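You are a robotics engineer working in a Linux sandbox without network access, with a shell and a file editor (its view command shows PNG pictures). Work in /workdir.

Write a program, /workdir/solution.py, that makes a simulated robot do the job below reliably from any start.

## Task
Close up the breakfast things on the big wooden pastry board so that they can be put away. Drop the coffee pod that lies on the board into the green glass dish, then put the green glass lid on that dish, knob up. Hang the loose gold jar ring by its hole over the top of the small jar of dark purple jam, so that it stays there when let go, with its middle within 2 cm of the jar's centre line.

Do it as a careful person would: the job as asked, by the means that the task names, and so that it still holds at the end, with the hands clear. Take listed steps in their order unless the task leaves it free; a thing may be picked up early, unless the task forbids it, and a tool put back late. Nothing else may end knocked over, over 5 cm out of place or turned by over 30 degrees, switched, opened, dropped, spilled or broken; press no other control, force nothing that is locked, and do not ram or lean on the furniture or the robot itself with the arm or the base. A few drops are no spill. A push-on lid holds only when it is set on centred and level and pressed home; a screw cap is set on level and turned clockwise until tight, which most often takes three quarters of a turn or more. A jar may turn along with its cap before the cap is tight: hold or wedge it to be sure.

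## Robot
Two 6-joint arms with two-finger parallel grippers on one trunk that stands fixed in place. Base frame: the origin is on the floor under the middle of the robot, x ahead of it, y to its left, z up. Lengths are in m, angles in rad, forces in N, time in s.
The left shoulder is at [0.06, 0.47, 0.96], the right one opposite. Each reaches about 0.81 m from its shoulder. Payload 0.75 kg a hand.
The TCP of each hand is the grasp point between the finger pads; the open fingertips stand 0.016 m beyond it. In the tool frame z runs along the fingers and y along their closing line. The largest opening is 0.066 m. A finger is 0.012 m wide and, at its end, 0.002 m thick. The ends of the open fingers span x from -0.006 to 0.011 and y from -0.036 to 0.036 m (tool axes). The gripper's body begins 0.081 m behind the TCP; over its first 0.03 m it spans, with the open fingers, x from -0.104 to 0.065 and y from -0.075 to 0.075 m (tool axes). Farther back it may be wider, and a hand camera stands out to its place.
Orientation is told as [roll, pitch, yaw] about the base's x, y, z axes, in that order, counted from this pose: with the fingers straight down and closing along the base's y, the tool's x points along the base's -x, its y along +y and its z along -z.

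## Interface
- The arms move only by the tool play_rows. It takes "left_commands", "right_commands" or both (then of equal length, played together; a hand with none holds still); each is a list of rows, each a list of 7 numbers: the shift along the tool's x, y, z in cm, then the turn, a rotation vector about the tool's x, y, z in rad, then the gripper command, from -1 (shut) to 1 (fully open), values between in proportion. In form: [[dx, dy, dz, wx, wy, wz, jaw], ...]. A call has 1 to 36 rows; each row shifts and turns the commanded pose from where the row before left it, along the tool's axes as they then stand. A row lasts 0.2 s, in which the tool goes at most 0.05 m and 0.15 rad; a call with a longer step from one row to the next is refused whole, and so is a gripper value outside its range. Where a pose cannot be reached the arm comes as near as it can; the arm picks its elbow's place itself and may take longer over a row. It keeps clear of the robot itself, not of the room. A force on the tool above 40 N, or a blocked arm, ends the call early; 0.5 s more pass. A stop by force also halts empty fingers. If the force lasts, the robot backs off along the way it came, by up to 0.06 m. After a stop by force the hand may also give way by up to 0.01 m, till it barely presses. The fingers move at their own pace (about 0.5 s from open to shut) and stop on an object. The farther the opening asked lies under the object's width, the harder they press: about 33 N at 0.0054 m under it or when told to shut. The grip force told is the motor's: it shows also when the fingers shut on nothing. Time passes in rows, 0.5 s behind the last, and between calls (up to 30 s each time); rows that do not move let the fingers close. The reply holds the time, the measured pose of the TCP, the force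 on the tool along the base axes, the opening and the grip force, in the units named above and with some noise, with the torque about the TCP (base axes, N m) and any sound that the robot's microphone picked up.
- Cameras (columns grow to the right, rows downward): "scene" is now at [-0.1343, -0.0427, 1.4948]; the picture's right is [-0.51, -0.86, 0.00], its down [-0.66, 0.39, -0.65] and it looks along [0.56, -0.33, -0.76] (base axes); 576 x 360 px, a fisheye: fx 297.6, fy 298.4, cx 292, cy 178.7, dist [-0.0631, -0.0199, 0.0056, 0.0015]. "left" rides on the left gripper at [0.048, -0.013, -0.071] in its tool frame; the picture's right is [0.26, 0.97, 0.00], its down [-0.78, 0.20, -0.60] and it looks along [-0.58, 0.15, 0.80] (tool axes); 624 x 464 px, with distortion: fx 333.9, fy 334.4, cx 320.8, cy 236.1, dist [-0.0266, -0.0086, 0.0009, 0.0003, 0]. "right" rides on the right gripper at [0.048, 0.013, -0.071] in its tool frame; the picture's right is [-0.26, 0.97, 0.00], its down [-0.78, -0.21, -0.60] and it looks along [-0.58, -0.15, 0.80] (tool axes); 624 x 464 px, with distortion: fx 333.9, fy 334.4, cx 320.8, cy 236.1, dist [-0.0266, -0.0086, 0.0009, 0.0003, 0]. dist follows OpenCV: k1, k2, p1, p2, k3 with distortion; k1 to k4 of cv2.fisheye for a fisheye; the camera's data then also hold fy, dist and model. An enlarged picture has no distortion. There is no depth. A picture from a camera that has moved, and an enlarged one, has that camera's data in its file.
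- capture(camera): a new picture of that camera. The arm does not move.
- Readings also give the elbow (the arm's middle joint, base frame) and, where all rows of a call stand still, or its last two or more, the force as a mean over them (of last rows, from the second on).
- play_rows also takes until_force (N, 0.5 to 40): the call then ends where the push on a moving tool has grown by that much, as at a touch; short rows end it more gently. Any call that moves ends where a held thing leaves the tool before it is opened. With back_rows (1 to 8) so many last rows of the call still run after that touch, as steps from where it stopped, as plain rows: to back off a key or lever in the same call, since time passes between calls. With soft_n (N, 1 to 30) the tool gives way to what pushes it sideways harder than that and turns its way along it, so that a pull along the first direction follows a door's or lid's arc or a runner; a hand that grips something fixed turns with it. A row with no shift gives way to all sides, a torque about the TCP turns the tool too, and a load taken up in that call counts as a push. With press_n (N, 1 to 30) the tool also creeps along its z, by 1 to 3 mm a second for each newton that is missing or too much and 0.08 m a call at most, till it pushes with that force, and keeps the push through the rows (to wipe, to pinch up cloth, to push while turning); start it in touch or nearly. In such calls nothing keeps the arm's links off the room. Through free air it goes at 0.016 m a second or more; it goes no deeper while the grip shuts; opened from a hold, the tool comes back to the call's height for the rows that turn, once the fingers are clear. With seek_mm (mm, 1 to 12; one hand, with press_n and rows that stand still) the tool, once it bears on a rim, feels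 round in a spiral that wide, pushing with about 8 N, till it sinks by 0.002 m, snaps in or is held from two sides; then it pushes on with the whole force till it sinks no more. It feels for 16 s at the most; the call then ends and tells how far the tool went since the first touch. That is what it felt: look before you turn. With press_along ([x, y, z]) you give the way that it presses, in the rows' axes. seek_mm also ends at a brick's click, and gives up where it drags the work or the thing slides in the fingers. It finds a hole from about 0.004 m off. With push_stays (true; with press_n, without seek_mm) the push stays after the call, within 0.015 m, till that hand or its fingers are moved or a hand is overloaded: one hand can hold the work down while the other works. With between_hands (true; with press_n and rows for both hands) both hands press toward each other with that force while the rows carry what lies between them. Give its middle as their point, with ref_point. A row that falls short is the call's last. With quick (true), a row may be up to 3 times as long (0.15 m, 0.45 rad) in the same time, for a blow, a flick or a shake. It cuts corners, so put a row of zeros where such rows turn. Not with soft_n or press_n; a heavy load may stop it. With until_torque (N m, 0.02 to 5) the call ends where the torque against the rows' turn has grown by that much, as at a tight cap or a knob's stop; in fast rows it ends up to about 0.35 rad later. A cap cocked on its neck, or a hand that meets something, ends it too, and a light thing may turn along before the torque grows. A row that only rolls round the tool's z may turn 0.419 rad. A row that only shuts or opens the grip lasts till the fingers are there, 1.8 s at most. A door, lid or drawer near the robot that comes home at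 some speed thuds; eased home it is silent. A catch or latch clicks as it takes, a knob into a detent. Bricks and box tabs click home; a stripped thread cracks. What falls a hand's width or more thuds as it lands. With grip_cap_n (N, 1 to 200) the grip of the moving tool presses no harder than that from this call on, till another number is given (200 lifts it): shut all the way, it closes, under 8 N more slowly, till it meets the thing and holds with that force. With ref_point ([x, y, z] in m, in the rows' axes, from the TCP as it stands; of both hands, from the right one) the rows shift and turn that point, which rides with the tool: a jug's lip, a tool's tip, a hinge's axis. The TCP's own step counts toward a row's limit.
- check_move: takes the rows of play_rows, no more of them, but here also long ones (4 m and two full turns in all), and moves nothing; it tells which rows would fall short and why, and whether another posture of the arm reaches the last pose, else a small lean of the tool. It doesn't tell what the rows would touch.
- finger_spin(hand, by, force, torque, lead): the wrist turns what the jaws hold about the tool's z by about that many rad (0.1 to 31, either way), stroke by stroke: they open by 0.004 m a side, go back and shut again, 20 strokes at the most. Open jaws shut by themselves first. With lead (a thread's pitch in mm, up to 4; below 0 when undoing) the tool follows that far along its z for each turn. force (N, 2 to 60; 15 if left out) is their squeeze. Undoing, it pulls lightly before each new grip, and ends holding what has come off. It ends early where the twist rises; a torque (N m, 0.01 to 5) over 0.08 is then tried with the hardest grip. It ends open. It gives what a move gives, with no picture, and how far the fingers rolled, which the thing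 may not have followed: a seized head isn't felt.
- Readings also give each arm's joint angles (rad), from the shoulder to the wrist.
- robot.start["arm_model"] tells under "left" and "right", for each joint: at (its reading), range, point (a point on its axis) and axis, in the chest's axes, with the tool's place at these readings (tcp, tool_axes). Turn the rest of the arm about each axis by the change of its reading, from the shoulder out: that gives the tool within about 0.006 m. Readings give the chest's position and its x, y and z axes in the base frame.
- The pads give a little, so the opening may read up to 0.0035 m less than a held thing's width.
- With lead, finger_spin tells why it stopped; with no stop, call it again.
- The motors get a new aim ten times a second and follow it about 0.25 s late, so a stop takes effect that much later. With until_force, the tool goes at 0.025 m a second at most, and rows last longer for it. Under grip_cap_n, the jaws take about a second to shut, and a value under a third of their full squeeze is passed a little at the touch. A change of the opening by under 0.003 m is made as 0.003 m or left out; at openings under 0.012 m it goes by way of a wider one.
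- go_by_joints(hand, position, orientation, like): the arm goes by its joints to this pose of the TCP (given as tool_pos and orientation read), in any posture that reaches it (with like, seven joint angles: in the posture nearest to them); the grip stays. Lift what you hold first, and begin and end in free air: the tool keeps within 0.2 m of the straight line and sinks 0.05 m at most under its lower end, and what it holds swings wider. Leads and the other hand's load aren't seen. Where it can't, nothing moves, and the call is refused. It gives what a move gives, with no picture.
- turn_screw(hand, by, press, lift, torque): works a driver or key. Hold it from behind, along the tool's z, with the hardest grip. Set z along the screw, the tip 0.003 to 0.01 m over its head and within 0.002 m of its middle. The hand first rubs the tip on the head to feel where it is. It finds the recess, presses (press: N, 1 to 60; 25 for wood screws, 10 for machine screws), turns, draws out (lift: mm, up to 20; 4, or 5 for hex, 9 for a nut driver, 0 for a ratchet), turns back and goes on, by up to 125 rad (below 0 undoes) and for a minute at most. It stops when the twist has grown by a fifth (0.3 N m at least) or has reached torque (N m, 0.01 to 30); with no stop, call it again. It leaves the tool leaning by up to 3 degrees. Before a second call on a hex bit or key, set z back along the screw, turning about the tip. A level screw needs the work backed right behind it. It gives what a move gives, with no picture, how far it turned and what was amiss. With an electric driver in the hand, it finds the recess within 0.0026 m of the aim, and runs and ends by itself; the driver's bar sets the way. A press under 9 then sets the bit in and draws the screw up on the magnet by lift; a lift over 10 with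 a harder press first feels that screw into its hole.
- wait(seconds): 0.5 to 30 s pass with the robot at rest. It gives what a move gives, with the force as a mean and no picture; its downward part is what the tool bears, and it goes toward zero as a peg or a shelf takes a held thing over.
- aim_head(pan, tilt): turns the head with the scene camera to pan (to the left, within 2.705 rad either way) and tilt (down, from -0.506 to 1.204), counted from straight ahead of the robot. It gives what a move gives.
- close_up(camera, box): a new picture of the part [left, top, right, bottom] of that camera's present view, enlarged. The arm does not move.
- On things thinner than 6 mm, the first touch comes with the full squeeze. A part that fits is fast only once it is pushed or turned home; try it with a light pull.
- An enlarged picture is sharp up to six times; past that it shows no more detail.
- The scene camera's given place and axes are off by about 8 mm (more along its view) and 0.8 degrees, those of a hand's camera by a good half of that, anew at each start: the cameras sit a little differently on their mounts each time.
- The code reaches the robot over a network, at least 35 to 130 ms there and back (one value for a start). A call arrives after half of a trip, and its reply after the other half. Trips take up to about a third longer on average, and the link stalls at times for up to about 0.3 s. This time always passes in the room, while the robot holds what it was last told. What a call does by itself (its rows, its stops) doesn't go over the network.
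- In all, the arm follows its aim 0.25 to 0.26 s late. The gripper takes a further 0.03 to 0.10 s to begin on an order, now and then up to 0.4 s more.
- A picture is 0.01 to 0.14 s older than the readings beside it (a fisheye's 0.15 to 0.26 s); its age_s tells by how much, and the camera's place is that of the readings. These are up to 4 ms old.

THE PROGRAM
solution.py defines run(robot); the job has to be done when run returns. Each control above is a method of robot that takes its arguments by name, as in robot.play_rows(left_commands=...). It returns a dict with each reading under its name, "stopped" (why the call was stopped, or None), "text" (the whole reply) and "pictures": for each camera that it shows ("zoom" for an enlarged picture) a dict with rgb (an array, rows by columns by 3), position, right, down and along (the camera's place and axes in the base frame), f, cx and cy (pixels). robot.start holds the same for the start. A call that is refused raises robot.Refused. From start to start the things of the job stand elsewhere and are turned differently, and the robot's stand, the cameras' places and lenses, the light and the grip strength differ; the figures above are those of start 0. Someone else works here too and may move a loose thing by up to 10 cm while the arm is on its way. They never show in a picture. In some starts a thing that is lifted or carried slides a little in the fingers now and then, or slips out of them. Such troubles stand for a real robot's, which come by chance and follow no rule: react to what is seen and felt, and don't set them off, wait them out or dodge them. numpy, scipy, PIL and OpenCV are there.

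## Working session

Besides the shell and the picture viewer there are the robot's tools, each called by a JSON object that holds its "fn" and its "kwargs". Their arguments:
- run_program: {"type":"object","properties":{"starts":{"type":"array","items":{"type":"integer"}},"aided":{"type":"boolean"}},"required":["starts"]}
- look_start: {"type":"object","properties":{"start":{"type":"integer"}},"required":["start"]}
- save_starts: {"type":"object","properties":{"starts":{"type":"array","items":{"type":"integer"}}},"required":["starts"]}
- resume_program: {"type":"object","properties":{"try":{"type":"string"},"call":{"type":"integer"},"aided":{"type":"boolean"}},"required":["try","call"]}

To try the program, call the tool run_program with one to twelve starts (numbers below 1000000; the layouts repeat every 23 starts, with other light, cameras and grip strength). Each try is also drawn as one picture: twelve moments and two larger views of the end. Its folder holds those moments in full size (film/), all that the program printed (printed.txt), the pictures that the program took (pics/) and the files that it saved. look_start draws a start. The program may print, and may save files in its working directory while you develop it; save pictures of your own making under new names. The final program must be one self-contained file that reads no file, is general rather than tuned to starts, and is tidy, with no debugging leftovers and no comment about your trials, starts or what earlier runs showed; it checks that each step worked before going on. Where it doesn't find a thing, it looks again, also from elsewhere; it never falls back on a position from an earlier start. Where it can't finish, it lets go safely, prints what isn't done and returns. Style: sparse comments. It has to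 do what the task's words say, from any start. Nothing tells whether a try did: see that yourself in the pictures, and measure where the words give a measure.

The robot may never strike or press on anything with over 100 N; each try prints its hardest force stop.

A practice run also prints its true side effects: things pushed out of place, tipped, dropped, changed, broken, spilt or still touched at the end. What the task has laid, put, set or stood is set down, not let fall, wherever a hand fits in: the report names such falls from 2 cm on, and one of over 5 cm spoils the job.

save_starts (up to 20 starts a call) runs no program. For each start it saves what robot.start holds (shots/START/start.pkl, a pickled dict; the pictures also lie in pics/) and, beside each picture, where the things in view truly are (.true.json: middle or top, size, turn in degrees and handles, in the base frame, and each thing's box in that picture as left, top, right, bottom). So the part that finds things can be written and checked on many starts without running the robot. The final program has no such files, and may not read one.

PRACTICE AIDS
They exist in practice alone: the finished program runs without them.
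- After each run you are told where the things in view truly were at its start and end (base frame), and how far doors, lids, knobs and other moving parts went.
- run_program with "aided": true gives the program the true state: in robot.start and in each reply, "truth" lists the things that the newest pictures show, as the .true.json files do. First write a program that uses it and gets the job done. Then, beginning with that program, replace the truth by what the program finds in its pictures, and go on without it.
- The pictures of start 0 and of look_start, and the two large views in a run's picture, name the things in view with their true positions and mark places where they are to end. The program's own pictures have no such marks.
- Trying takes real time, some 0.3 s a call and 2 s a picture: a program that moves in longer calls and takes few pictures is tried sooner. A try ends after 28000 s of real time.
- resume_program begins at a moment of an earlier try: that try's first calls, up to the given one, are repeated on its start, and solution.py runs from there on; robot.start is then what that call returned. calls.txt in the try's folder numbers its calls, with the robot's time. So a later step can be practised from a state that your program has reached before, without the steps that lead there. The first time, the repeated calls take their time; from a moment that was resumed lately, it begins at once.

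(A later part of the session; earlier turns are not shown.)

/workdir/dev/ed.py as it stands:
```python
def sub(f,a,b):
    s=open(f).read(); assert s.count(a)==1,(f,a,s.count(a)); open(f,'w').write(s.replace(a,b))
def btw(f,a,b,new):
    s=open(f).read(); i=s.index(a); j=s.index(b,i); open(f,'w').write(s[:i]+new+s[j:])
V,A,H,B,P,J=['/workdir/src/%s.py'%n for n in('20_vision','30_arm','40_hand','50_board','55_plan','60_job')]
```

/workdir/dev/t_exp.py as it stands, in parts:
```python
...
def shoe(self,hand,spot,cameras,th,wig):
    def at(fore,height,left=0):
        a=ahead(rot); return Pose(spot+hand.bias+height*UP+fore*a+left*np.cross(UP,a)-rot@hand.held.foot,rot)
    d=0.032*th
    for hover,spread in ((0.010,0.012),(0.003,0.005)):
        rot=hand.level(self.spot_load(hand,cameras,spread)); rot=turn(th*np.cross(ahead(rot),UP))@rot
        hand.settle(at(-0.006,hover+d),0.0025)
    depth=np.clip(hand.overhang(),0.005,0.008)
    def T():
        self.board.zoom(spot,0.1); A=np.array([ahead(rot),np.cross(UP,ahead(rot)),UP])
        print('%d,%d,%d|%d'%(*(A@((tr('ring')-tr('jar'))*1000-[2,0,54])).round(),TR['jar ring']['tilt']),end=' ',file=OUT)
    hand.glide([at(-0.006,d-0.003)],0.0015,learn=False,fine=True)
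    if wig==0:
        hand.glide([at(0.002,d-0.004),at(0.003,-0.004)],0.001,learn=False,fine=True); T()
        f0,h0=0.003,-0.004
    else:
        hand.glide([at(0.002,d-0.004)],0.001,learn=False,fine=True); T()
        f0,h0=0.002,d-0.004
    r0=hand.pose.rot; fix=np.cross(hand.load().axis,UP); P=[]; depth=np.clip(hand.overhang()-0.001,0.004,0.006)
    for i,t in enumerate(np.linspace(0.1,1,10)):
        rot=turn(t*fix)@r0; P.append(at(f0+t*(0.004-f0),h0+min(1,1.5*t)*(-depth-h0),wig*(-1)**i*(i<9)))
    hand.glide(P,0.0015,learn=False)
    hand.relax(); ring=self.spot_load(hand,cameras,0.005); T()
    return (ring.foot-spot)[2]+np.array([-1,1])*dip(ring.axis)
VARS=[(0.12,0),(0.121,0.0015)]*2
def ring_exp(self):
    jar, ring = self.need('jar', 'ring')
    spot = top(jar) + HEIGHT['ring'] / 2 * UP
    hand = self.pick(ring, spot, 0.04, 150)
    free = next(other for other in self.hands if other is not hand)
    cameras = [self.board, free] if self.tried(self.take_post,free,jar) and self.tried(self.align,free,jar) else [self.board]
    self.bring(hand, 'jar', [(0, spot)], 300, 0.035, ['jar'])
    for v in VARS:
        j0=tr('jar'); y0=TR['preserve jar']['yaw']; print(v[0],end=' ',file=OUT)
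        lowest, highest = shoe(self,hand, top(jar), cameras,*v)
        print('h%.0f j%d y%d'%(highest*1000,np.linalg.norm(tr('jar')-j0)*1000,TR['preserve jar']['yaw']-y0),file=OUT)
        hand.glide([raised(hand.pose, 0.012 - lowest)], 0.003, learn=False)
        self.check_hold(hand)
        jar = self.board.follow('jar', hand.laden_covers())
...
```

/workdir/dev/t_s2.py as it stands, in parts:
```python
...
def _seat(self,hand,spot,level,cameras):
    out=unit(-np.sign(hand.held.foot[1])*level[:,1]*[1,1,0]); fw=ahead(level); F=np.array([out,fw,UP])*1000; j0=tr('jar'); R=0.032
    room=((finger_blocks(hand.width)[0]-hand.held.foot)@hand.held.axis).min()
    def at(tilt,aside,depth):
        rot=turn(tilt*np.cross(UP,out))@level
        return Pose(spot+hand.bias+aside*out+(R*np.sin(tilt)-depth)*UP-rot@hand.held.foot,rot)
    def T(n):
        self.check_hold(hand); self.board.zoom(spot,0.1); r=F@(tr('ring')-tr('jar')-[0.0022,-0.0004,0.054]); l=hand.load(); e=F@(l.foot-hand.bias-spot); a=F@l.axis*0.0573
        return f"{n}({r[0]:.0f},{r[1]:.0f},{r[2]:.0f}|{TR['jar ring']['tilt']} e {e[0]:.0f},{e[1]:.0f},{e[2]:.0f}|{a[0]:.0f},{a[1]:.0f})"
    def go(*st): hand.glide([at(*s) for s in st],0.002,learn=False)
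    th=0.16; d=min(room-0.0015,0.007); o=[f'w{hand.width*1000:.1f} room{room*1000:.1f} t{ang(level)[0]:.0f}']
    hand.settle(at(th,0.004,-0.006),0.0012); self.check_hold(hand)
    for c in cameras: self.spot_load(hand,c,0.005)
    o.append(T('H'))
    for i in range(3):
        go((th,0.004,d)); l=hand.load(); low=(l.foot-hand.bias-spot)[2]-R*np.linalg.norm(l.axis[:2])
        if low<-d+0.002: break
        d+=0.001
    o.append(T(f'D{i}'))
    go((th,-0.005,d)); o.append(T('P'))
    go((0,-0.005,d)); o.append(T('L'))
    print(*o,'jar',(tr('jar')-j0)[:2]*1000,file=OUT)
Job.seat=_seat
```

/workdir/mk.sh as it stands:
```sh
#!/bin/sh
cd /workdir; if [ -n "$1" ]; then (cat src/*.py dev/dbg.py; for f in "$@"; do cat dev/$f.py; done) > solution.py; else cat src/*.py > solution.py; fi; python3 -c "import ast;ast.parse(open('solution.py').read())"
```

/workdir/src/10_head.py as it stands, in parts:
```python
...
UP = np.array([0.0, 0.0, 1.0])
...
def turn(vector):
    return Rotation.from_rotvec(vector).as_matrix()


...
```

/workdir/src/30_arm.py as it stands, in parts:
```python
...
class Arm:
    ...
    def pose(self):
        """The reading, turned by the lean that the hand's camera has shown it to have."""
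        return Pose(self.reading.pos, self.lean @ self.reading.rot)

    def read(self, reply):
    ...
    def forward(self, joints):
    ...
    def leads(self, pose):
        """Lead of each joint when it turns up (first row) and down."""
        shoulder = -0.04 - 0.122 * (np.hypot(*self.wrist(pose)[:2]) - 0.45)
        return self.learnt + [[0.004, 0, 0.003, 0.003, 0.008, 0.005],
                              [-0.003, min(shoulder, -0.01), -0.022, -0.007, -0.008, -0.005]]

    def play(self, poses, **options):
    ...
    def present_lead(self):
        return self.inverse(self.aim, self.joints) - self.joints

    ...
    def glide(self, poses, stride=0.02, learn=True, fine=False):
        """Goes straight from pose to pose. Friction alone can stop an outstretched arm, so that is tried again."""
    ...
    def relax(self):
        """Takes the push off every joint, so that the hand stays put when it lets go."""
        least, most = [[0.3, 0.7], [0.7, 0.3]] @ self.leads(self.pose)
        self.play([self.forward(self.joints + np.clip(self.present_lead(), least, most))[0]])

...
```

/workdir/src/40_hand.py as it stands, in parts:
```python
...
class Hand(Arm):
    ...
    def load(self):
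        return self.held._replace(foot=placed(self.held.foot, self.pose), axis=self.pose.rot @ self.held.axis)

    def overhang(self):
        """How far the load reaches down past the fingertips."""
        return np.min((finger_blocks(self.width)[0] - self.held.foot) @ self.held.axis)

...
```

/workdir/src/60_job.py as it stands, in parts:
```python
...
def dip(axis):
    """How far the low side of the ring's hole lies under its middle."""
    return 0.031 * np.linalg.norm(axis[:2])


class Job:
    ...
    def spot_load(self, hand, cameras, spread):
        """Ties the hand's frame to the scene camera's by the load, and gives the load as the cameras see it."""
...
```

{"fn": "run_program", "kwargs": {"starts": [2,8,17,134,0], "aided": true}}

```text
start 2: the program ran to its end; ended at 112 s after 116 calls; force stops 0; side effects: jar band is still touched; picture: runs/078_start2/film.png
truly, at the start (base frame, m): coffee pod middle [0.38, 0.135, 0.956], turned 0.0 degrees; candy dish middle [0.4, -0.085, 0.967], turned 0.0 degrees; candy dish lid middle [0.4, -0.235, 0.983], turned 0.0 degrees; jar ring middle [0.382, 0.04, 0.942], turned 0.0 degrees; preserve jar middle [0.475, 0.03, 0.98], turned 0.0 degrees; ramekin middle [0.47, 0.145, 0.957], turned 0.0 degrees
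truly, at the end (base frame, m): coffee pod middle [0.38, 0.135, 0.956], turned 0.0 degrees; candy dish middle [0.4, -0.085, 0.967], turned 0.0 degrees; candy dish lid middle [0.4, -0.235, 0.983], turned 0.0 degrees; jar ring middle [0.483, 0.016, 1.047], turned -30.0 degrees; preserve jar middle [0.482, 0.017, 0.98], turned 7.0 degrees; ramekin middle [0.47, 0.145, 0.957], turned 0.0 degrees; pastry board middle [0.72, -0.048, 0.922], turned -1.0 degrees
truly, parts that move: island top drawer slides from 0 (shut) to 410 (open) mm: 0 at the start, 0 to 0 on the way, 0 at the end
0.12 -2,0,2|9 0,0,-4|0 h-4 j3 y1
0.121 -3,2,2|9 0,-1,-4|1 h-4 j4 y2
0.12 -3,1,2|10 1,-1,-4|1 h-4 j3 y3
0.121 -2,0,2|10 1,-1,-4|1 h-4 j4 y1

start 8: the program ran to its end; ended at 105 s after 119 calls; force stops 0; side effects: jar band is still touched; picture: runs/078_start8/film.png
truly, at the start (base frame, m): coffee pod middle [0.457, 0.235, 0.956], turned 0.0 degrees; candy dish middle [0.477, 0.015, 0.967], turned 0.0 degrees; candy dish lid middle [0.477, -0.135, 0.983], turned 0.0 degrees; jar ring middle [0.459, 0.14, 0.942], turned 0.0 degrees; preserve jar middle [0.552, 0.13, 0.98], turned 0.0 degrees; ramekin middle [0.547, 0.245, 0.957], turned 0.0 degrees
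truly, at the end (base frame, m): coffee pod middle [0.457, 0.235, 0.956], turned 0.0 degrees; candy dish middle [0.477, 0.015, 0.967], turned 0.0 degrees; candy dish lid middle [0.477, -0.135, 0.983], turned 0.0 degrees; jar ring middle [0.557, 0.127, 1.042], turned -21.0 degrees; preserve jar middle [0.555, 0.128, 0.98], turned -2.0 degrees; ramekin middle [0.547, 0.245, 0.957], turned 0.0 degrees; pastry board middle [0.797, 0.052, 0.922], turned -1.0 degrees
truly, parts that move: island top drawer slides from 0 (shut) to 410 (open) mm: 0 at the start, 0 to 0 on the way, 0 at the end
0.12 -1,0,-4|9 2,-1,0|1 h0 j2 y-2
0.121 0,-1,-4|9 1,1,-6|1 h-5 j1 y-1
0.12 0,0,-4|10 1,0,-6|1 h-5 j1 y0
0.121 0,0,1|9 2,0,-6|1 h-5 j0 y1

start 17: the program ran to its end; ended at 146 s after 133 calls; force stops 0; side effects: none; picture: runs/078_start17/film.png
truly, at the start (base frame, m): coffee pod middle [0.464, 0.135, 0.956], turned 0.0 degrees; candy dish middle [0.484, -0.085, 0.967], turned 0.0 degrees; candy dish lid middle [0.484, -0.235, 0.983], turned 0.0 degrees; jar ring middle [0.466, 0.04, 0.942], turned 0.0 degrees; preserve jar middle [0.559, 0.03, 0.98], turned 0.0 degrees
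truly, at the end (base frame, m): coffee pod middle [0.464, 0.135, 0.956], turned 0.0 degrees; candy dish middle [0.484, -0.085, 0.967], turned 0.0 degrees; candy dish lid middle [0.484, -0.235, 0.983], turned 0.0 degrees; jar ring middle [0.487, 0.033, 0.942], turned 0.0 degrees; preserve jar middle [0.559, 0.03, 0.98], turned 0.0 degrees
truly, parts that move: island top drawer slides from 0 (shut) to 410 (open) mm: 0 at the start, 0 to 0 on the way, 0 at the end
the ring has slid to the ends of the fingers
0.12 4,-1,6|10 5,-1,1|0 h1 j0 y0
the ring has slid to the ends of the fingers

start 134: the program ran to its end; ended at 96 s after 115 calls; force stops 0; side effects: jar band is still touched; picture: runs/078_start134/film.png
truly, at the start (base frame, m): coffee pod middle [0.555, 0.159, 0.956], turned 0.0 degrees; candy dish middle [0.575, -0.061, 0.967], turned 0.0 degrees; candy dish lid middle [0.575, -0.211, 0.983], turned 0.0 degrees; jar ring middle [0.557, 0.064, 0.942], turned 0.0 degrees; preserve jar middle [0.65, 0.054, 0.98], turned 0.0 degrees
truly, at the end (base frame, m): coffee pod middle [0.555, 0.159, 0.956], turned 0.0 degrees; candy dish middle [0.575, -0.061, 0.967], turned 0.0 degrees; candy dish lid middle [0.575, -0.211, 0.983], turned 0.0 degrees; jar ring middle [0.65, 0.055, 1.05], turned -18.0 degrees; preserve jar middle [0.652, 0.051, 0.98], turned 3.0 degrees; ramekin middle [0.645, 0.169, 0.957], turned 0.0 degrees; pastry board middle [0.895, -0.024, 0.922], turned -1.0 degrees
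truly, parts that move: island top drawer slides from 0 (shut) to 410 (open) mm: 0 at the start, 0 to 0 on the way, 0 at the end
0.12 1,-1,-3|12 4,0,9|3 h9 j2 y-1
0.121 0,0,-4|10 0,2,4|2 h10 j2 y2
0.12 1,-1,-4|11 -1,0,-7|3 h-5 j1 y-2
0.121 -1,-1,-1|10 -2,1,0|2 h0 j1 y4

start 0: the program ran to its end; ended at 107 s after 114 calls; force stops 0; side effects: jar band is still touched; picture: runs/078_start0/film.png
truly, at the start (base frame, m): coffee pod middle [0.485, 0.135, 0.956], turned 0.0 degrees; candy dish middle [0.505, -0.085, 0.967], turned 0.0 degrees; candy dish lid middle [0.505, -0.235, 0.983], turned 0.0 degrees; jar ring middle [0.487, 0.04, 0.942], turned 0.0 degrees; preserve jar middle [0.58, 0.03, 0.98], turned 0.0 degrees
truly, at the end (base frame, m): coffee pod middle [0.485, 0.135, 0.956], turned 0.0 degrees; candy dish middle [0.505, -0.085, 0.967], turned 0.0 degrees; candy dish lid middle [0.505, -0.235, 0.983], turned 0.0 degrees; jar ring middle [0.59, 0.023, 1.043], turned -31.0 degrees; preserve jar middle [0.587, 0.024, 0.98], turned -5.0 degrees; ramekin middle [0.575, 0.145, 0.957], turned 0.0 degrees; pastry board middle [0.825, -0.048, 0.922], turned -1.0 degrees
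truly, parts that move: island top drawer slides from 0 (shut) to 410 (open) mm: 0 at the start, 0 to 0 on the way, 0 at the end
0.12 0,1,-2|13 1,-1,-6|1 h-5 j2 y1
0.121 -2,-1,-3|11 0,0,-6|1 h-5 j3 y-2
0.12 -1,-1,-2|11 1,0,-6|1 h-6 j4 y-4
0.121 -3,-1,-1|10 1,0,-1|2 h-1 j0 y-1
```

```bash
cd /workdir; python3 - <<'EOF'
exec(open('/workdir/dev/ed.py').read())
F='/workdir/dev/t_exp.py'
btw(F,"    hand.glide([at(-0.006,d-0.003)]","def ring_exp",'''    for i in range(3):
        hand.glide([at(-0.006,0.0)],0.0015,fine=True)
        if (hand.load().foot-hand.bias-spot)[2]<0.0015: break
    hand.glide([at(0.002,-0.001),at(0.003,-0.004)],0.001,learn=False,fine=True); print('n%d'%i,end=' ',file=OUT); T()
    s0=hand.joints[1]; was=hand.leads(hand.pose)[1,1]; mv=[]
    for _ in range(12):
        hand.play([hand.forward(hand.joints+hand.present_lead()-[0,0.005,0,0,0,0])[0]]); mv.append(round(1000*(s0-hand.joints[1])))
        if hand.joints[1]<s0-0.0025: break
    hand.learnt[1,1]+=hand.present_lead()[1]-hand.leads(hand.pose)[1,1]
    print('L%.0f>%.0f'%(was*1000,hand.leads(hand.pose)[1,1]*1000),''.join(map(str,mv)),end=' ',file=OUT)
    r0=hand.pose.rot; fix=np.cross(hand.load().axis,UP); P=[]; depth=np.clip(hand.overhang()-0.001,0.004,0.006)
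    for i,t in enumerate(np.linspace(0.1,1,10)):
        rot=turn(t*fix)@r0; P.append(at(0.003+t*0.001,-0.004+min(1,1.5*t)*(-depth+0.004)))
    hand.glide(P,0.0015,learn=False)
    hand.relax(); ring=self.spot_load(hand,cameras,0.005); T()
    return (ring.foot-spot)[2]+np.array([-1,1])*dip(ring.axis)
VARS=[(0.12,0)]*4
''')
sub(F,"; print(v[0],end=' ',file=OUT)","")
EOF
./mk.sh t_exp
```

```text
(no output)
```

{"fn": "run_program", "kwargs": {"starts": [5,8,12,134,15], "aided": true}}

```text
start 5: the program ran to its end; ended at 119 s after 143 calls; force stops 0; side effects: jar band is still touched; picture: runs/079_start5/film.png
truly, at the start (base frame, m): coffee pod middle [0.38, 0.185, 0.956], turned 0.0 degrees; candy dish middle [0.4, -0.035, 0.967], turned 0.0 degrees; candy dish lid middle [0.4, -0.185, 0.983], turned 0.0 degrees; jar ring middle [0.382, 0.09, 0.942], turned 0.0 degrees; preserve jar middle [0.475, 0.08, 0.98], turned 0.0 degrees; ramekin middle [0.47, 0.195, 0.957], turned 0.0 degrees
truly, at the end (base frame, m): coffee pod middle [0.38, 0.185, 0.956], turned 0.0 degrees; candy dish middle [0.4, -0.035, 0.967], turned 0.0 degrees; candy dish lid middle [0.4, -0.185, 0.983], turned 0.0 degrees; jar ring middle [0.482, 0.072, 1.044], turned -26.0 degrees; preserve jar middle [0.479, 0.075, 0.98], turned -5.0 degrees; ramekin middle [0.47, 0.195, 0.957], turned 0.0 degrees; pastry board middle [0.72, 0.002, 0.922], turned -1.0 degrees
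truly, parts that move: island top drawer slides from 0 (shut) to 410 (open) mm: 0 at the start, 0 to 0 on the way, 0 at the end
n0 1,0,-2|9 L-43>-25 2224 2,0,-2|1 h-1 j2 y-2
n0 0,0,-1|10 L-42>-34 1113 1,1,0|1 h-0 j2 y-3
n0 0,0,-1|10 L-42>-43 022224 1,1,-2|1 h-2 j2 y0
n0 1,0,-1|11 L-42>-25 23 3,0,-2|1 h-1 j1 y1

start 8: the program ran to its end; ended at 117 s after 138 calls; force stops 0; side effects: jar band is still touched; picture: runs/079_start8/film.png
truly, at the start (base frame, m): coffee pod middle [0.457, 0.235, 0.956], turned 0.0 degrees; candy dish middle [0.477, 0.015, 0.967], turned 0.0 degrees; candy dish lid middle [0.477, -0.135, 0.983], turned 0.0 degrees; jar ring middle [0.459, 0.14, 0.942], turned 0.0 degrees; preserve jar middle [0.552, 0.13, 0.98], turned 0.0 degrees; ramekin middle [0.547, 0.245, 0.957], turned 0.0 degrees
truly, at the end (base frame, m): coffee pod middle [0.457, 0.235, 0.956], turned 0.0 degrees; candy dish middle [0.477, 0.015, 0.967], turned 0.0 degrees; candy dish lid middle [0.477, -0.135, 0.983], turned 0.0 degrees; jar ring middle [0.557, 0.119, 1.044], turned -32.0 degrees; preserve jar middle [0.556, 0.118, 0.98], turned 12.0 degrees; ramekin middle [0.547, 0.245, 0.957], turned 0.0 degrees; pastry board middle [0.797, 0.052, 0.922], turned -1.0 degrees
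truly, parts that move: island top drawer slides from 0 (shut) to 410 (open) mm: 0 at the start, 0 to 0 on the way, 0 at the end
n0 -3,1,1|4 L-48>-9 4 0,2,2|4 h3 j4 y4
n0 -1,-1,-2|9 L-45>-40 0002223 0,-1,-5|1 h-5 j3 y0
n0 0,-1,-3|8 L-39>-45 000000113 1,0,-2|2 h-0 j2 y1
n0 -3,1,1|8 L-45>-9 03 -1,0,1|1 h0 j5 y6

start 12: the program ran to its end; ended at 136 s after 164 calls; force stops 0; side effects: jar band is still touched; picture: runs/079_start12/film.png
truly, at the start (base frame, m): coffee pod middle [0.555, 0.226, 0.956], turned 0.0 degrees; candy dish middle [0.575, 0.006, 0.967], turned 0.0 degrees; candy dish lid middle [0.575, -0.144, 0.983], turned 0.0 degrees; jar ring middle [0.557, 0.131, 0.942], turned 0.0 degrees; preserve jar middle [0.65, 0.121, 0.98], turned 0.0 degrees
truly, at the end (base frame, m): coffee pod middle [0.555, 0.226, 0.956], turned 0.0 degrees; candy dish middle [0.575, 0.006, 0.967], turned 0.0 degrees; candy dish lid middle [0.575, -0.144, 0.983], turned 0.0 degrees; jar ring middle [0.662, 0.122, 1.044], turned -42.0 degrees; preserve jar middle [0.66, 0.123, 0.98], turned -11.0 degrees; ramekin middle [0.645, 0.236, 0.957], turned 0.0 degrees; pastry board middle [0.895, 0.043, 0.922], turned -1.0 degrees
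truly, parts that move: island top drawer slides from 0 (shut) to 410 (open) mm: 0 at the start, 0 to 0 on the way, 0 at the end
n2 0,1,5|13 L-48>-33 22224 0,0,-2|9 h-2 j4 y-5
n0 -1,0,-4|10 L-47>-49 0000006 1,1,-3|9 h-4 j2 y-3
n1 -1,0,-2|9 L-49>-45 000002214 0,-1,-3|2 h-4 j2 y-1
n1 -1,0,-1|9 L-52>-46 00000110 1,-1,-3|3 h-2 j2 y-2

start 134: the program ran to its end; ended at 259 s after 290 calls; force stops 0; side effects: jar band is still touched; picture: runs/079_start134/film.png
truly, at the start (base frame, m): coffee pod middle [0.555, 0.159, 0.956], turned 0.0 degrees; candy dish middle [0.575, -0.061, 0.967], turned 0.0 degrees; candy dish lid middle [0.575, -0.211, 0.983], turned 0.0 degrees; jar ring middle [0.557, 0.064, 0.942], turned 0.0 degrees; preserve jar middle [0.65, 0.054, 0.98], turned 0.0 degrees
truly, at the end (base frame, m): coffee pod middle [0.555, 0.159, 0.956], turned 0.0 degrees; candy dish middle [0.575, -0.061, 0.967], turned 0.0 degrees; candy dish lid middle [0.575, -0.211, 0.983], turned 0.0 degrees; jar ring middle [0.669, 0.04, 1.051], turned -16.0 degrees; preserve jar middle [0.668, 0.038, 0.98], turned 5.0 degrees; ramekin middle [0.645, 0.169, 0.957], turned 0.0 degrees; pastry board middle [0.895, -0.024, 0.922], turned -1.0 degrees
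truly, parts that move: island top drawer slides from 0 (shut) to 410 (open) mm: 0 at the start, 0 to 0 on the way, 0 at the end
n1 1,-1,0|12 L-51>-58 000000018 2,-2,1|1 h1 j3 y-4
n0 1,-1,-3|11 L-58>-51 001113 2,1,3|1 h2 j3 y3
n0 0,-1,-4|12 L-53>-49 000004 1,-1,-3|1 h-3 j2 y0
the ring has slid to the ends of the fingers
n1 -2,-1,-1|14 L-47>-49 0000004 1,0,-4|2 h-4 j2 y3
n0 -1,0,-3|13 L-54>-52 00000017 1,0,-3|2 h-2 j3 y0
n1 0,0,-4|13 L-58>-58 000000005 1,0,-5|3 h-3 j5 y-1
n1 -1,-1,-3|11 L-50>-44 000024 2,0,-6|2 h-3 j4 y2

start 15: the program ran to its end; ended at 141 s after 167 calls; force stops 0; side effects: jar band is still touched; picture: runs/079_start15/film.png
truly, at the start (base frame, m): coffee pod middle [0.503, 0.135, 0.956], turned 0.0 degrees; candy dish middle [0.523, -0.085, 0.967], turned 0.0 degrees; candy dish lid middle [0.523, -0.235, 0.983], turned 0.0 degrees; jar ring middle [0.505, 0.04, 0.942], turned 0.0 degrees; preserve jar middle [0.598, 0.03, 0.98], turned 0.0 degrees
truly, at the end (base frame, m): coffee pod middle [0.503, 0.135, 0.956], turned 0.0 degrees; candy dish middle [0.523, -0.085, 0.967], turned 0.0 degrees; candy dish lid middle [0.523, -0.235, 0.983], turned 0.0 degrees; jar ring middle [0.604, 0.03, 1.044], turned -27.0 degrees; preserve jar middle [0.603, 0.029, 0.98], turned -7.0 degrees; ramekin middle [0.593, 0.145, 0.957], turned 0.0 degrees; pastry board middle [0.843, -0.048, 0.922], turned -1.0 degrees
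truly, parts that move: island top drawer slides from 0 (shut) to 410 (open) mm: 0 at the start, 0 to 0 on the way, 0 at the end
n1 -1,-1,-2|11 L-48>-50 0000000012 1,-2,0|1 h0 j4 y-6
n1 1,-1,-4|10 L-45>-47 00000224 1,-2,-5|1 h-5 j4 y-3
n0 1,-1,-4|9 L-55>-36 000005 0,-1,-3|0 h-3 j1 y0
n1 1,-2,-2|10 L-50>-50 00000224 -2,0,-6|1 h-3 j3 y2
```

```bash
cd /workdir && ls && cat mk.sh && ls src dev bak && wc -l src/* && diff -r src bak/src_074 && echo same
```

```text
bak
dev
mk.sh
pics
runs
shots
solution.py
src
start0
tab.py
#!/bin/sh
cd /workdir; if [ -n "$1" ]; then (cat src/*.py dev/dbg.py; for f in "$@"; do cat dev/$f.py; done) > solution.py; else cat src/*.py > solution.py; fi; python3 -c "import ast;ast.parse(open('solution.py').read())"
bak:
solution_065.py
solution_073.py
solution_074.py
src_068
src_074
src_hang
src_onedge

dev:
a1.py
a2.py
count.txt
dbg.py
ds.py
ed.py
f1.py
f2.py
f3.py
f4.py
f5.py
f6.py
f7.py
f8.py
fit.pkl
g.py
ins.json
lib.py
lib0.py
m1.py
m2.py
m3.py
mont.py
mount.pkl
mount2.pkl
mount3.pkl
p1.py
peek.py
pre.py
rec.py
rel.sh
t_all.py
t_basin.py
t_cr.py
t_data.py
t_drop.py
t_exp.py
t_fault.py
t_full.py
t_fullv.py
t_grip.py
t_ins.py
t_j1.py
t_j2.py
t_jam.py
t_lid.py
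t_lid2.py
t_look.py
t_move.py
t_offs.py
t_only.py
t_r1.py
t_reach.py
t_ring.py
t_ring2.py
t_ring3.py
t_s2.py
t_s3.py
t_s4.py
t_s5.py
t_s6.py
t_s7.py
t_s8.py
t_sb.py
t_seat.py
t_x1.py
t_x2.py
t_x3.py
trials.txt
v1.py
v10.py
v11.py
v12.py
v2.py
v3.py
v4.py
v5.py
v6.py
v7.py
v8.py
v9.py
vis0.py

src:
10_head.py
20_vision.py
30_arm.py
40_hand.py
50_board.py
55_plan.py
60_job.py
   32 src/10_head.py
  239 src/20_vision.py
  155 src/30_arm.py
  125 src/40_hand.py
  180 src/50_board.py
  153 src/55_plan.py
  303 src/60_job.py
 1187 total
same
```

```bash
cd /workdir && cat src/*job*.py 2>/dev/null || ls src
```

```text
ATTEMPTS = 6
SEATINGS = 4
LID_SAG = 0.002
MOST_DIP = 0.011
STIR = 0.004 * np.array([(np.cos(2.75 * i), np.sin(2.75 * i), 0) for i in range(27)] + [(0, 0, 0)])


def dip(axis):
    """How far the low side of the ring's hole lies under its middle."""
    return 0.031 * np.linalg.norm(axis[:2])


class Job:
    def __init__(self, robot):
        self.robot = robot
        self.board = Board(robot)
        self.hands = [Hand(robot, 'left'), Hand(robot, 'right')]
        self.placed = set()
        self.origin = None
        self.lid_slack = 0.004

    def prepare(self):
        for hand in self.hands:
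            hand.swing(hand.home)
            hand.grip(OPEN)
            hand.look()
        for pan, tilt in HEAD_AIMS:
            self.board.aim(pan, tilt)
            self.board.survey()
            if len(self.board.things) == len(SHAPES):
                break

    def need(self, *kinds):
        """Finds some things, and sees whether the others that are loose on the board have been moved."""
        for kind in self.board.things.keys() - self.placed - set(kinds):
            self.board.find(kind, self.board)
        for kind in kinds:
            if not (self.board.find(kind, self.board) or any(self.look_out(hand, kind) for hand in self.hands)):
                raise Setback(f'the {kind} was not found')
        return [self.board.things[kind] for kind in kinds]

    def look_out(self, hand, kind):
        """Looks for a thing from the side of the board, with a hand's camera."""
        side = np.sign(hand.shoulder[1])
        hand.glide([Pose(np.array([0.5, 0.3 * side, 1.17]), facing(0.65, -1.2 * side))], 0.03)
        hand.look()
        for mark in ('jar', 'lid', 'dish'):
            if mark != kind and mark in self.board.things and self.tried(self.align, hand, self.board.things[mark]):
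                break
        found = self.board.find(kind, hand)
        hand.glide([hand.home], 0.03)
        if found:
            self.board.follow(kind, [])
        return found

    def travel(self, hand, goal):
        """Goes up, across and down, as low as is clear of the things."""
        cloud = np.vstack([hand.cloud(hand.width)] + (solids(hand.held) if hand.held else []))
        start, goal = hand.pose, within_reach(hand, goal)
        for height in np.arange(min(start.pos[2], goal.pos[2]), 1.25, 0.01):
            ends = [within_reach(hand, raised(p, max(0, height - p.pos[2]))) for p in (start, goal)]
            if all(min(self.board.gaps(placed(cloud, p) - hand.bias).values()) > 0.015
                   for p in between(*ends, 0.015)):
                break
        hand.doubt = hand.doubt + np.eye(3) * min(0.03 * np.linalg.norm(goal.pos - start.pos), 0.008) ** 2
        hand.glide(ends, 0.025)
        hand.settle(goal, 0.003)

    def retreat(self, hand):
        """Puts back what a hand still holds and takes it home."""
        if hand.holds():
            self.travel(hand, raised(self.origin, 0.015))
            self.set_down(hand, self.origin, 0.003)
        if hand.held:
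            self.let_go(hand)
        hand.glide([backed(raised(hand.pose, 0.025), 0.025)], 0.006)
        hand.glide([within_reach(hand, raised(hand.pose, hand.home.pos[2] - hand.pose.pos[2])), hand.home], 0.03)
        hand.swing(hand.home)
        hand.grip(OPEN)

    def sight(self, hand, guess, spread):
        """Finds a thing with the hand's camera and ties the hand's frame to it."""
        view = hand.look()
        thing = view.track(guess, spread, (0.015, 0.015, 0.015, 0.04 if spread > 0.02 else 0.01), hand.finger_covers())
        if thing.score < 0.75 * SURE[guess.kind]:
            raise Setback(f'the {guess.kind} is not where it was')
        if guess.axis[2] > 0.99:
            thing = hand.straighten(thing)
        hand.tie(middle(thing) - middle(self.board.things[thing.kind]), middle(thing) - view.eye, 0.002)
        return thing

    def pick(self, thing, goal, hover, stiffness):
        """Takes up a thing so that it can be brought to a goal, and gives the hand."""
        grip = GRIPS[thing.kind]
        hand, rot, side = choose_grasp(self.board, self.hands, thing, goal, hover, stiffness)
        self.travel(hand, moved(backed(grasp_pose(thing, rot, side), 0.075), hand.bias))
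        self.board.expect(thing.kind, hand.scene_covers())
        thing = self.sight(hand, shifted(thing, hand.bias), 0.03)
        hand.grip(grip.opening)
        for distance in (0.04, 0.015):
            hand.settle(backed(grasp_pose(thing, rot, side), distance), 0.002)
            thing = self.sight(hand, thing, 0.009)
        hand.settle(grasp_pose(thing, rot, side))
        hand.grip(0.0, grip_cap_n=grip.force)
        if grip.aside and hand.width > 0.0035:
            # The thin wall sits askew between the pads; a little farther back it turns flat against them.
            hand.grip(grip.opening)
            thing = shifted(thing, -0.01 * ahead(rot))
            hand.settle(grasp_pose(thing, rot, side))
            hand.grip(0.0)
        hand.held, self.origin = in_tool(thing, hand.pose), hand.pose
        if not hand.holds():
            raise Setback(f'the fingers missed the {thing.kind}')
        taken = self.board.things.pop(thing.kind)
        nearest = min(self.board.things.values(), key=lambda t: apart(t, taken) - RADIUS[t.kind])
        away = unit((taken.foot - nearest.foot) * [1, 1, 0])
        hand.glide([moved(hand.pose, 0.02 * UP + 0.005 * away)], 0.005)
        self.check_hold(hand)
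        return hand

    def check_hold(self, hand):
        """Makes sure that the load is still in the fingers, and notes how it sits there."""
        load = hand.load()
        if not hand.holds():
            raise Setback(f'the {load.kind} slipped out of the fingers')
        covers = hand.finger_covers() + self.board.lookalikes(load, hand.bias)
        seen = hand.look().track(load, 0.009, (0.005, 0.005, 0.005, 0.1), covers)
        if seen.score > 0.75 * SURE[load.kind]:
            hand.held = in_tool(seen, hand.pose)
        if hand.overhang() > HEIGHT[load.kind] - 0.0045:
            raise Setback(f'the {load.kind} has slid to the ends of the fingers')

    def take_post(self, hand, thing):
        self.travel(hand, choose_post(self.board, hand, thing))
        hand.look()

    def align(self, hand, thing):
        """Ties the hand's frame to the top of a thing that it has looked at from afar."""
        view, before = hand.zoom(top(thing), 0.16), (hand.bias, hand.lean)
        covers = self.board.hiding(thing, view.eye)
        shifts = lattice(0.05, 0.05, 0.002) @ across(unit(top(thing) - view.eye))
        hand.bias = hand.bias + view.best_shifts([thing], shifts, 0.003, covers, 1)[0].foot - thing.foot
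        for _ in range(2):
            seen = hand.zoom(top(thing), 0.1).track(thing, 0.006, (0.015, 0.015, 0.015, 0.04), covers)
            if seen.score < 0.85 * SURE[thing.kind]:
                hand.bias, hand.lean = before
                raise Setback(f'the {thing.kind} cannot be seen from the side')
            hand.bias = top(hand.straighten(shifted(seen, hand.bias))) - top(thing)

    def spot_load(self, hand, cameras, spread):
        """Ties the hand's frame to the scene camera's by the load, and gives the load as the cameras see it."""
        hand.doubt, axis = hand.doubt + np.eye(3) * (spread / 2) ** 2, 0.1 * hand.load().axis
        for camera in cameras:
            guess = shifted(hand.load(), -hand.bias)
            view = camera.zoom(middle(guess), 0.1)
            distance = np.linalg.norm(middle(guess) - view.eye)
            covers = [c for c in hand.scene_covers() if np.linalg.norm(c - view.eye, axis=1).min() < distance]
            if guess.kind == 'ring':
                covers += self.board.hiding(guess, view.eye, 'jar') + self.board.lookalikes(guess)
            seen = view.track(guess, spread, (spread, spread, spread, 0.07), covers)
            if seen.score > 0.85 * SURE[guess.kind]:
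                hand.tie(middle(hand.load()) - middle(seen), middle(seen) - view.eye, 0.0025 / seen.score ** 2)
                axis = axis + seen.axis
        return centred(hand.held.kind, middle(hand.load()) - hand.bias, unit(axis))

    def bring(self, hand, target, spots, stiffness, hover, without=()):
        """Carries the load to just above the best of some spots on a target, and gives the pose that puts it there."""
        for _ in range(3):
            held = hand.held
            spot, rot = choose_delivery(self.board, hand, held, spots, stiffness, hover, without)
            self.travel(hand, bringing(held, spot + hand.bias + hover * UP, rot))
            self.check_hold(hand)
            if held.axis @ hand.held.axis > np.cos(0.07):
                break
        self.spot_load(hand, [self.board], 0.015)
        self.board.expect(target, hand.laden_covers())
        return bringing(hand.held, spot + hand.bias, rot)

    def set_down(self, hand, pose, press):
        hand.settle(raised(pose, 0.007))
        hand.glide([raised(pose, -press)], 0.003, learn=False)

    def let_go(self, hand):
        kind, hand.held = hand.held.kind, None
        hand.grip(GRIPS[kind].release, grip_cap_n=200)

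    def pod_into_dish(self):
        dish, pod = self.need('dish', 'pod')
        lowest = dish.foot + (0.012 + HEIGHT['pod'] / 2) * UP
        stiffness = 20 * (pod.axis[2] > 0.9)
        hand = self.pick(pod, lowest + 0.035 * UP, 0, stiffness)
        back = unit((hand.shoulder - dish.foot) * [1, 1, 0])
        spots = [(250 * drop + 30 * near, lowest + drop * UP + near * back)
                 for drop in np.arange(10) * 0.004 for near in (0, 0.012, 0.024)]
        hand.settle(self.bring(hand, 'dish', spots, stiffness, 0.04), 0.003)
        self.let_go(hand)

    def lid_onto_dish(self):
        dish, lid = self.need('dish', 'lid')
        spot = top(dish) + [LID_SAG, 0, HEIGHT['lid'] / 2]
        hand = self.pick(lid, spot, 0.015, 300)
        self.set_down(hand, self.bring(hand, 'dish', [(0, spot)], 300, 0.02), 0.007)
        self.let_go(hand)

    def ring_onto_jar(self):
        """The ring's hole barely takes the jar's top, so the free hand watches from the side as well."""
        jar, ring = self.need('jar', 'ring')
        spot = top(jar) + HEIGHT['ring'] / 2 * UP
        hand = self.pick(ring, spot, 0.04, 150)
        free = next(other for other in self.hands if other is not hand)
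        posted = self.tried(self.take_post, free, jar)
        self.board.expect('jar', hand.laden_covers())
        cameras = [self.board, free] if posted and self.tried(self.align, free, jar) else [self.board]
        slant = dip(self.bring(hand, 'jar', [(0, spot)], 300, 0.035, ['jar']).rot @ hand.held.axis)
        if slant > MOST_DIP:
            raise Setback('the ring cannot be held level over the jar')
        for tries_left in reversed(range(SEATINGS)):
            lowest, highest = self.seat(hand, top(jar), cameras)
            if (highest if tries_left and slant < MOST_DIP / 2 else lowest) < -0.0025:
                return self.shake_off(hand)
            hand.glide([raised(hand.pose, 0.012 - lowest)], 0.003, learn=False)
            self.check_hold(hand)
            jar = self.board.follow('jar', hand.laden_covers())
        raise Setback('the ring does not go over the jar')

    def seat(self, hand, spot, cameras):
        """Lowers the ring while stirring it to and fro, and gives the span of its rim's heights over the jar's top."""
        def at(height, aside=0):
            return Pose(spot + hand.bias + height * UP + aside - rot @ hand.held.foot, rot)

        for hover, spread in ((0.012, 0.012), (0.005, 0.005)):
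            rot = hand.level(self.spot_load(hand, cameras, spread))
            while np.linalg.norm(hand.wrist(at(0))) > REACH + 0.007 and dip(rot @ hand.held.axis) < MOST_DIP:
                rot = turn(0.01 * np.cross(ahead(rot), UP)) @ rot
            hand.settle(at(hover + dip(rot @ hand.held.axis)), 0.003)
        depth = np.clip(hand.overhang() - 0.001, 0.004, 0.006)
        strokes = list(map(at, np.linspace(0.002 + dip(rot @ hand.held.axis), -depth, len(STIR)), STIR))
        for first in range(0, len(strokes), 7):
            hand.glide(strokes[first:first + 7], 0.0015, learn=False, fine=True)
        hand.relax()
        ring = self.spot_load(hand, cameras, 0.005)
        return (ring.foot - spot)[2] + np.array([-1, 1]) * dip(ring.axis)

    def shake_off(self, hand):
        """Lets the ring go, rocking the fingers as they rise, since one may be pinched between ring and jar."""
        self.let_go(hand)
        pos, rot = hand.pose
        hand.glide([Pose(pos + 0.001 * i * UP, turn(0.12 * way * rot[:, 1]) @ rot)
                    for i, way in enumerate([1, -1, 1, -1, 1, -1, 0], 1)], 0.004, learn=False)

    def pod_is_in(self):
        return self.board.pod_share(*self.need('dish')) > 0.06

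    def lid_is_on(self):
        """A lid that sits off centre is set on anew, with a little more slack each time."""
        self.lid_slack = min(self.lid_slack + 0.002, 0.012)
        dish = self.board.things['dish']
        lid = self.board.lid_over(dish)
        if lid:
            self.board.things['lid'] = lid
        return bool(lid) and apart(lid, dish) < self.lid_slack and lid.axis[2] > np.cos(0.12)

    def ring_is_on(self):
        jar = self.board.follow('jar', [])
        ring = self.board.ring_over(jar)
        return bool(ring) and apart(ring, jar) < 0.02

    def tried(self, action, *arguments):
        """Does an action or a check and tells whether it went well; a setback is printed."""
        try:
            return action(*arguments) in (None, True)
        except (Setback, self.robot.Refused) as setback:
            print(f'Setback: {setback}')
            return False

    def see_through(self, kind, step, check):
        if kind in self.placed and self.tried(check):
            return True
        self.placed.discard(kind)
        for _ in range(ATTEMPTS):
            self.tried(step)
            for hand in self.hands:
                for _ in range(3):
                    if np.linalg.norm(hand.pose.pos - hand.home.pos) > 0.04:
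                        self.tried(self.retreat, hand)
            if self.tried(check):
                self.placed |= {kind, 'dish'} if kind == 'lid' else {kind}
                return True
        return False


def run(robot):
    job = Job(robot)
    pod = 'pod', job.pod_into_dish, job.pod_is_in
    lid = 'lid', job.lid_onto_dish, job.lid_is_on
    ring = 'ring', job.ring_onto_jar, job.ring_is_on
    job.tried(job.prepare)
    # The lid is checked once more at the end, since the work on the ring is done right beside it.
    for step in (pod, lid, ring, lid):
        if not job.see_through(*step):
            break
    undone = [step.__name__.replace('_', ' ') for kind, step, _ in (pod, lid, ring) if kind not in job.placed]
    print('Not done: ' + ', '.join(undone) if undone else 'Done.')
```

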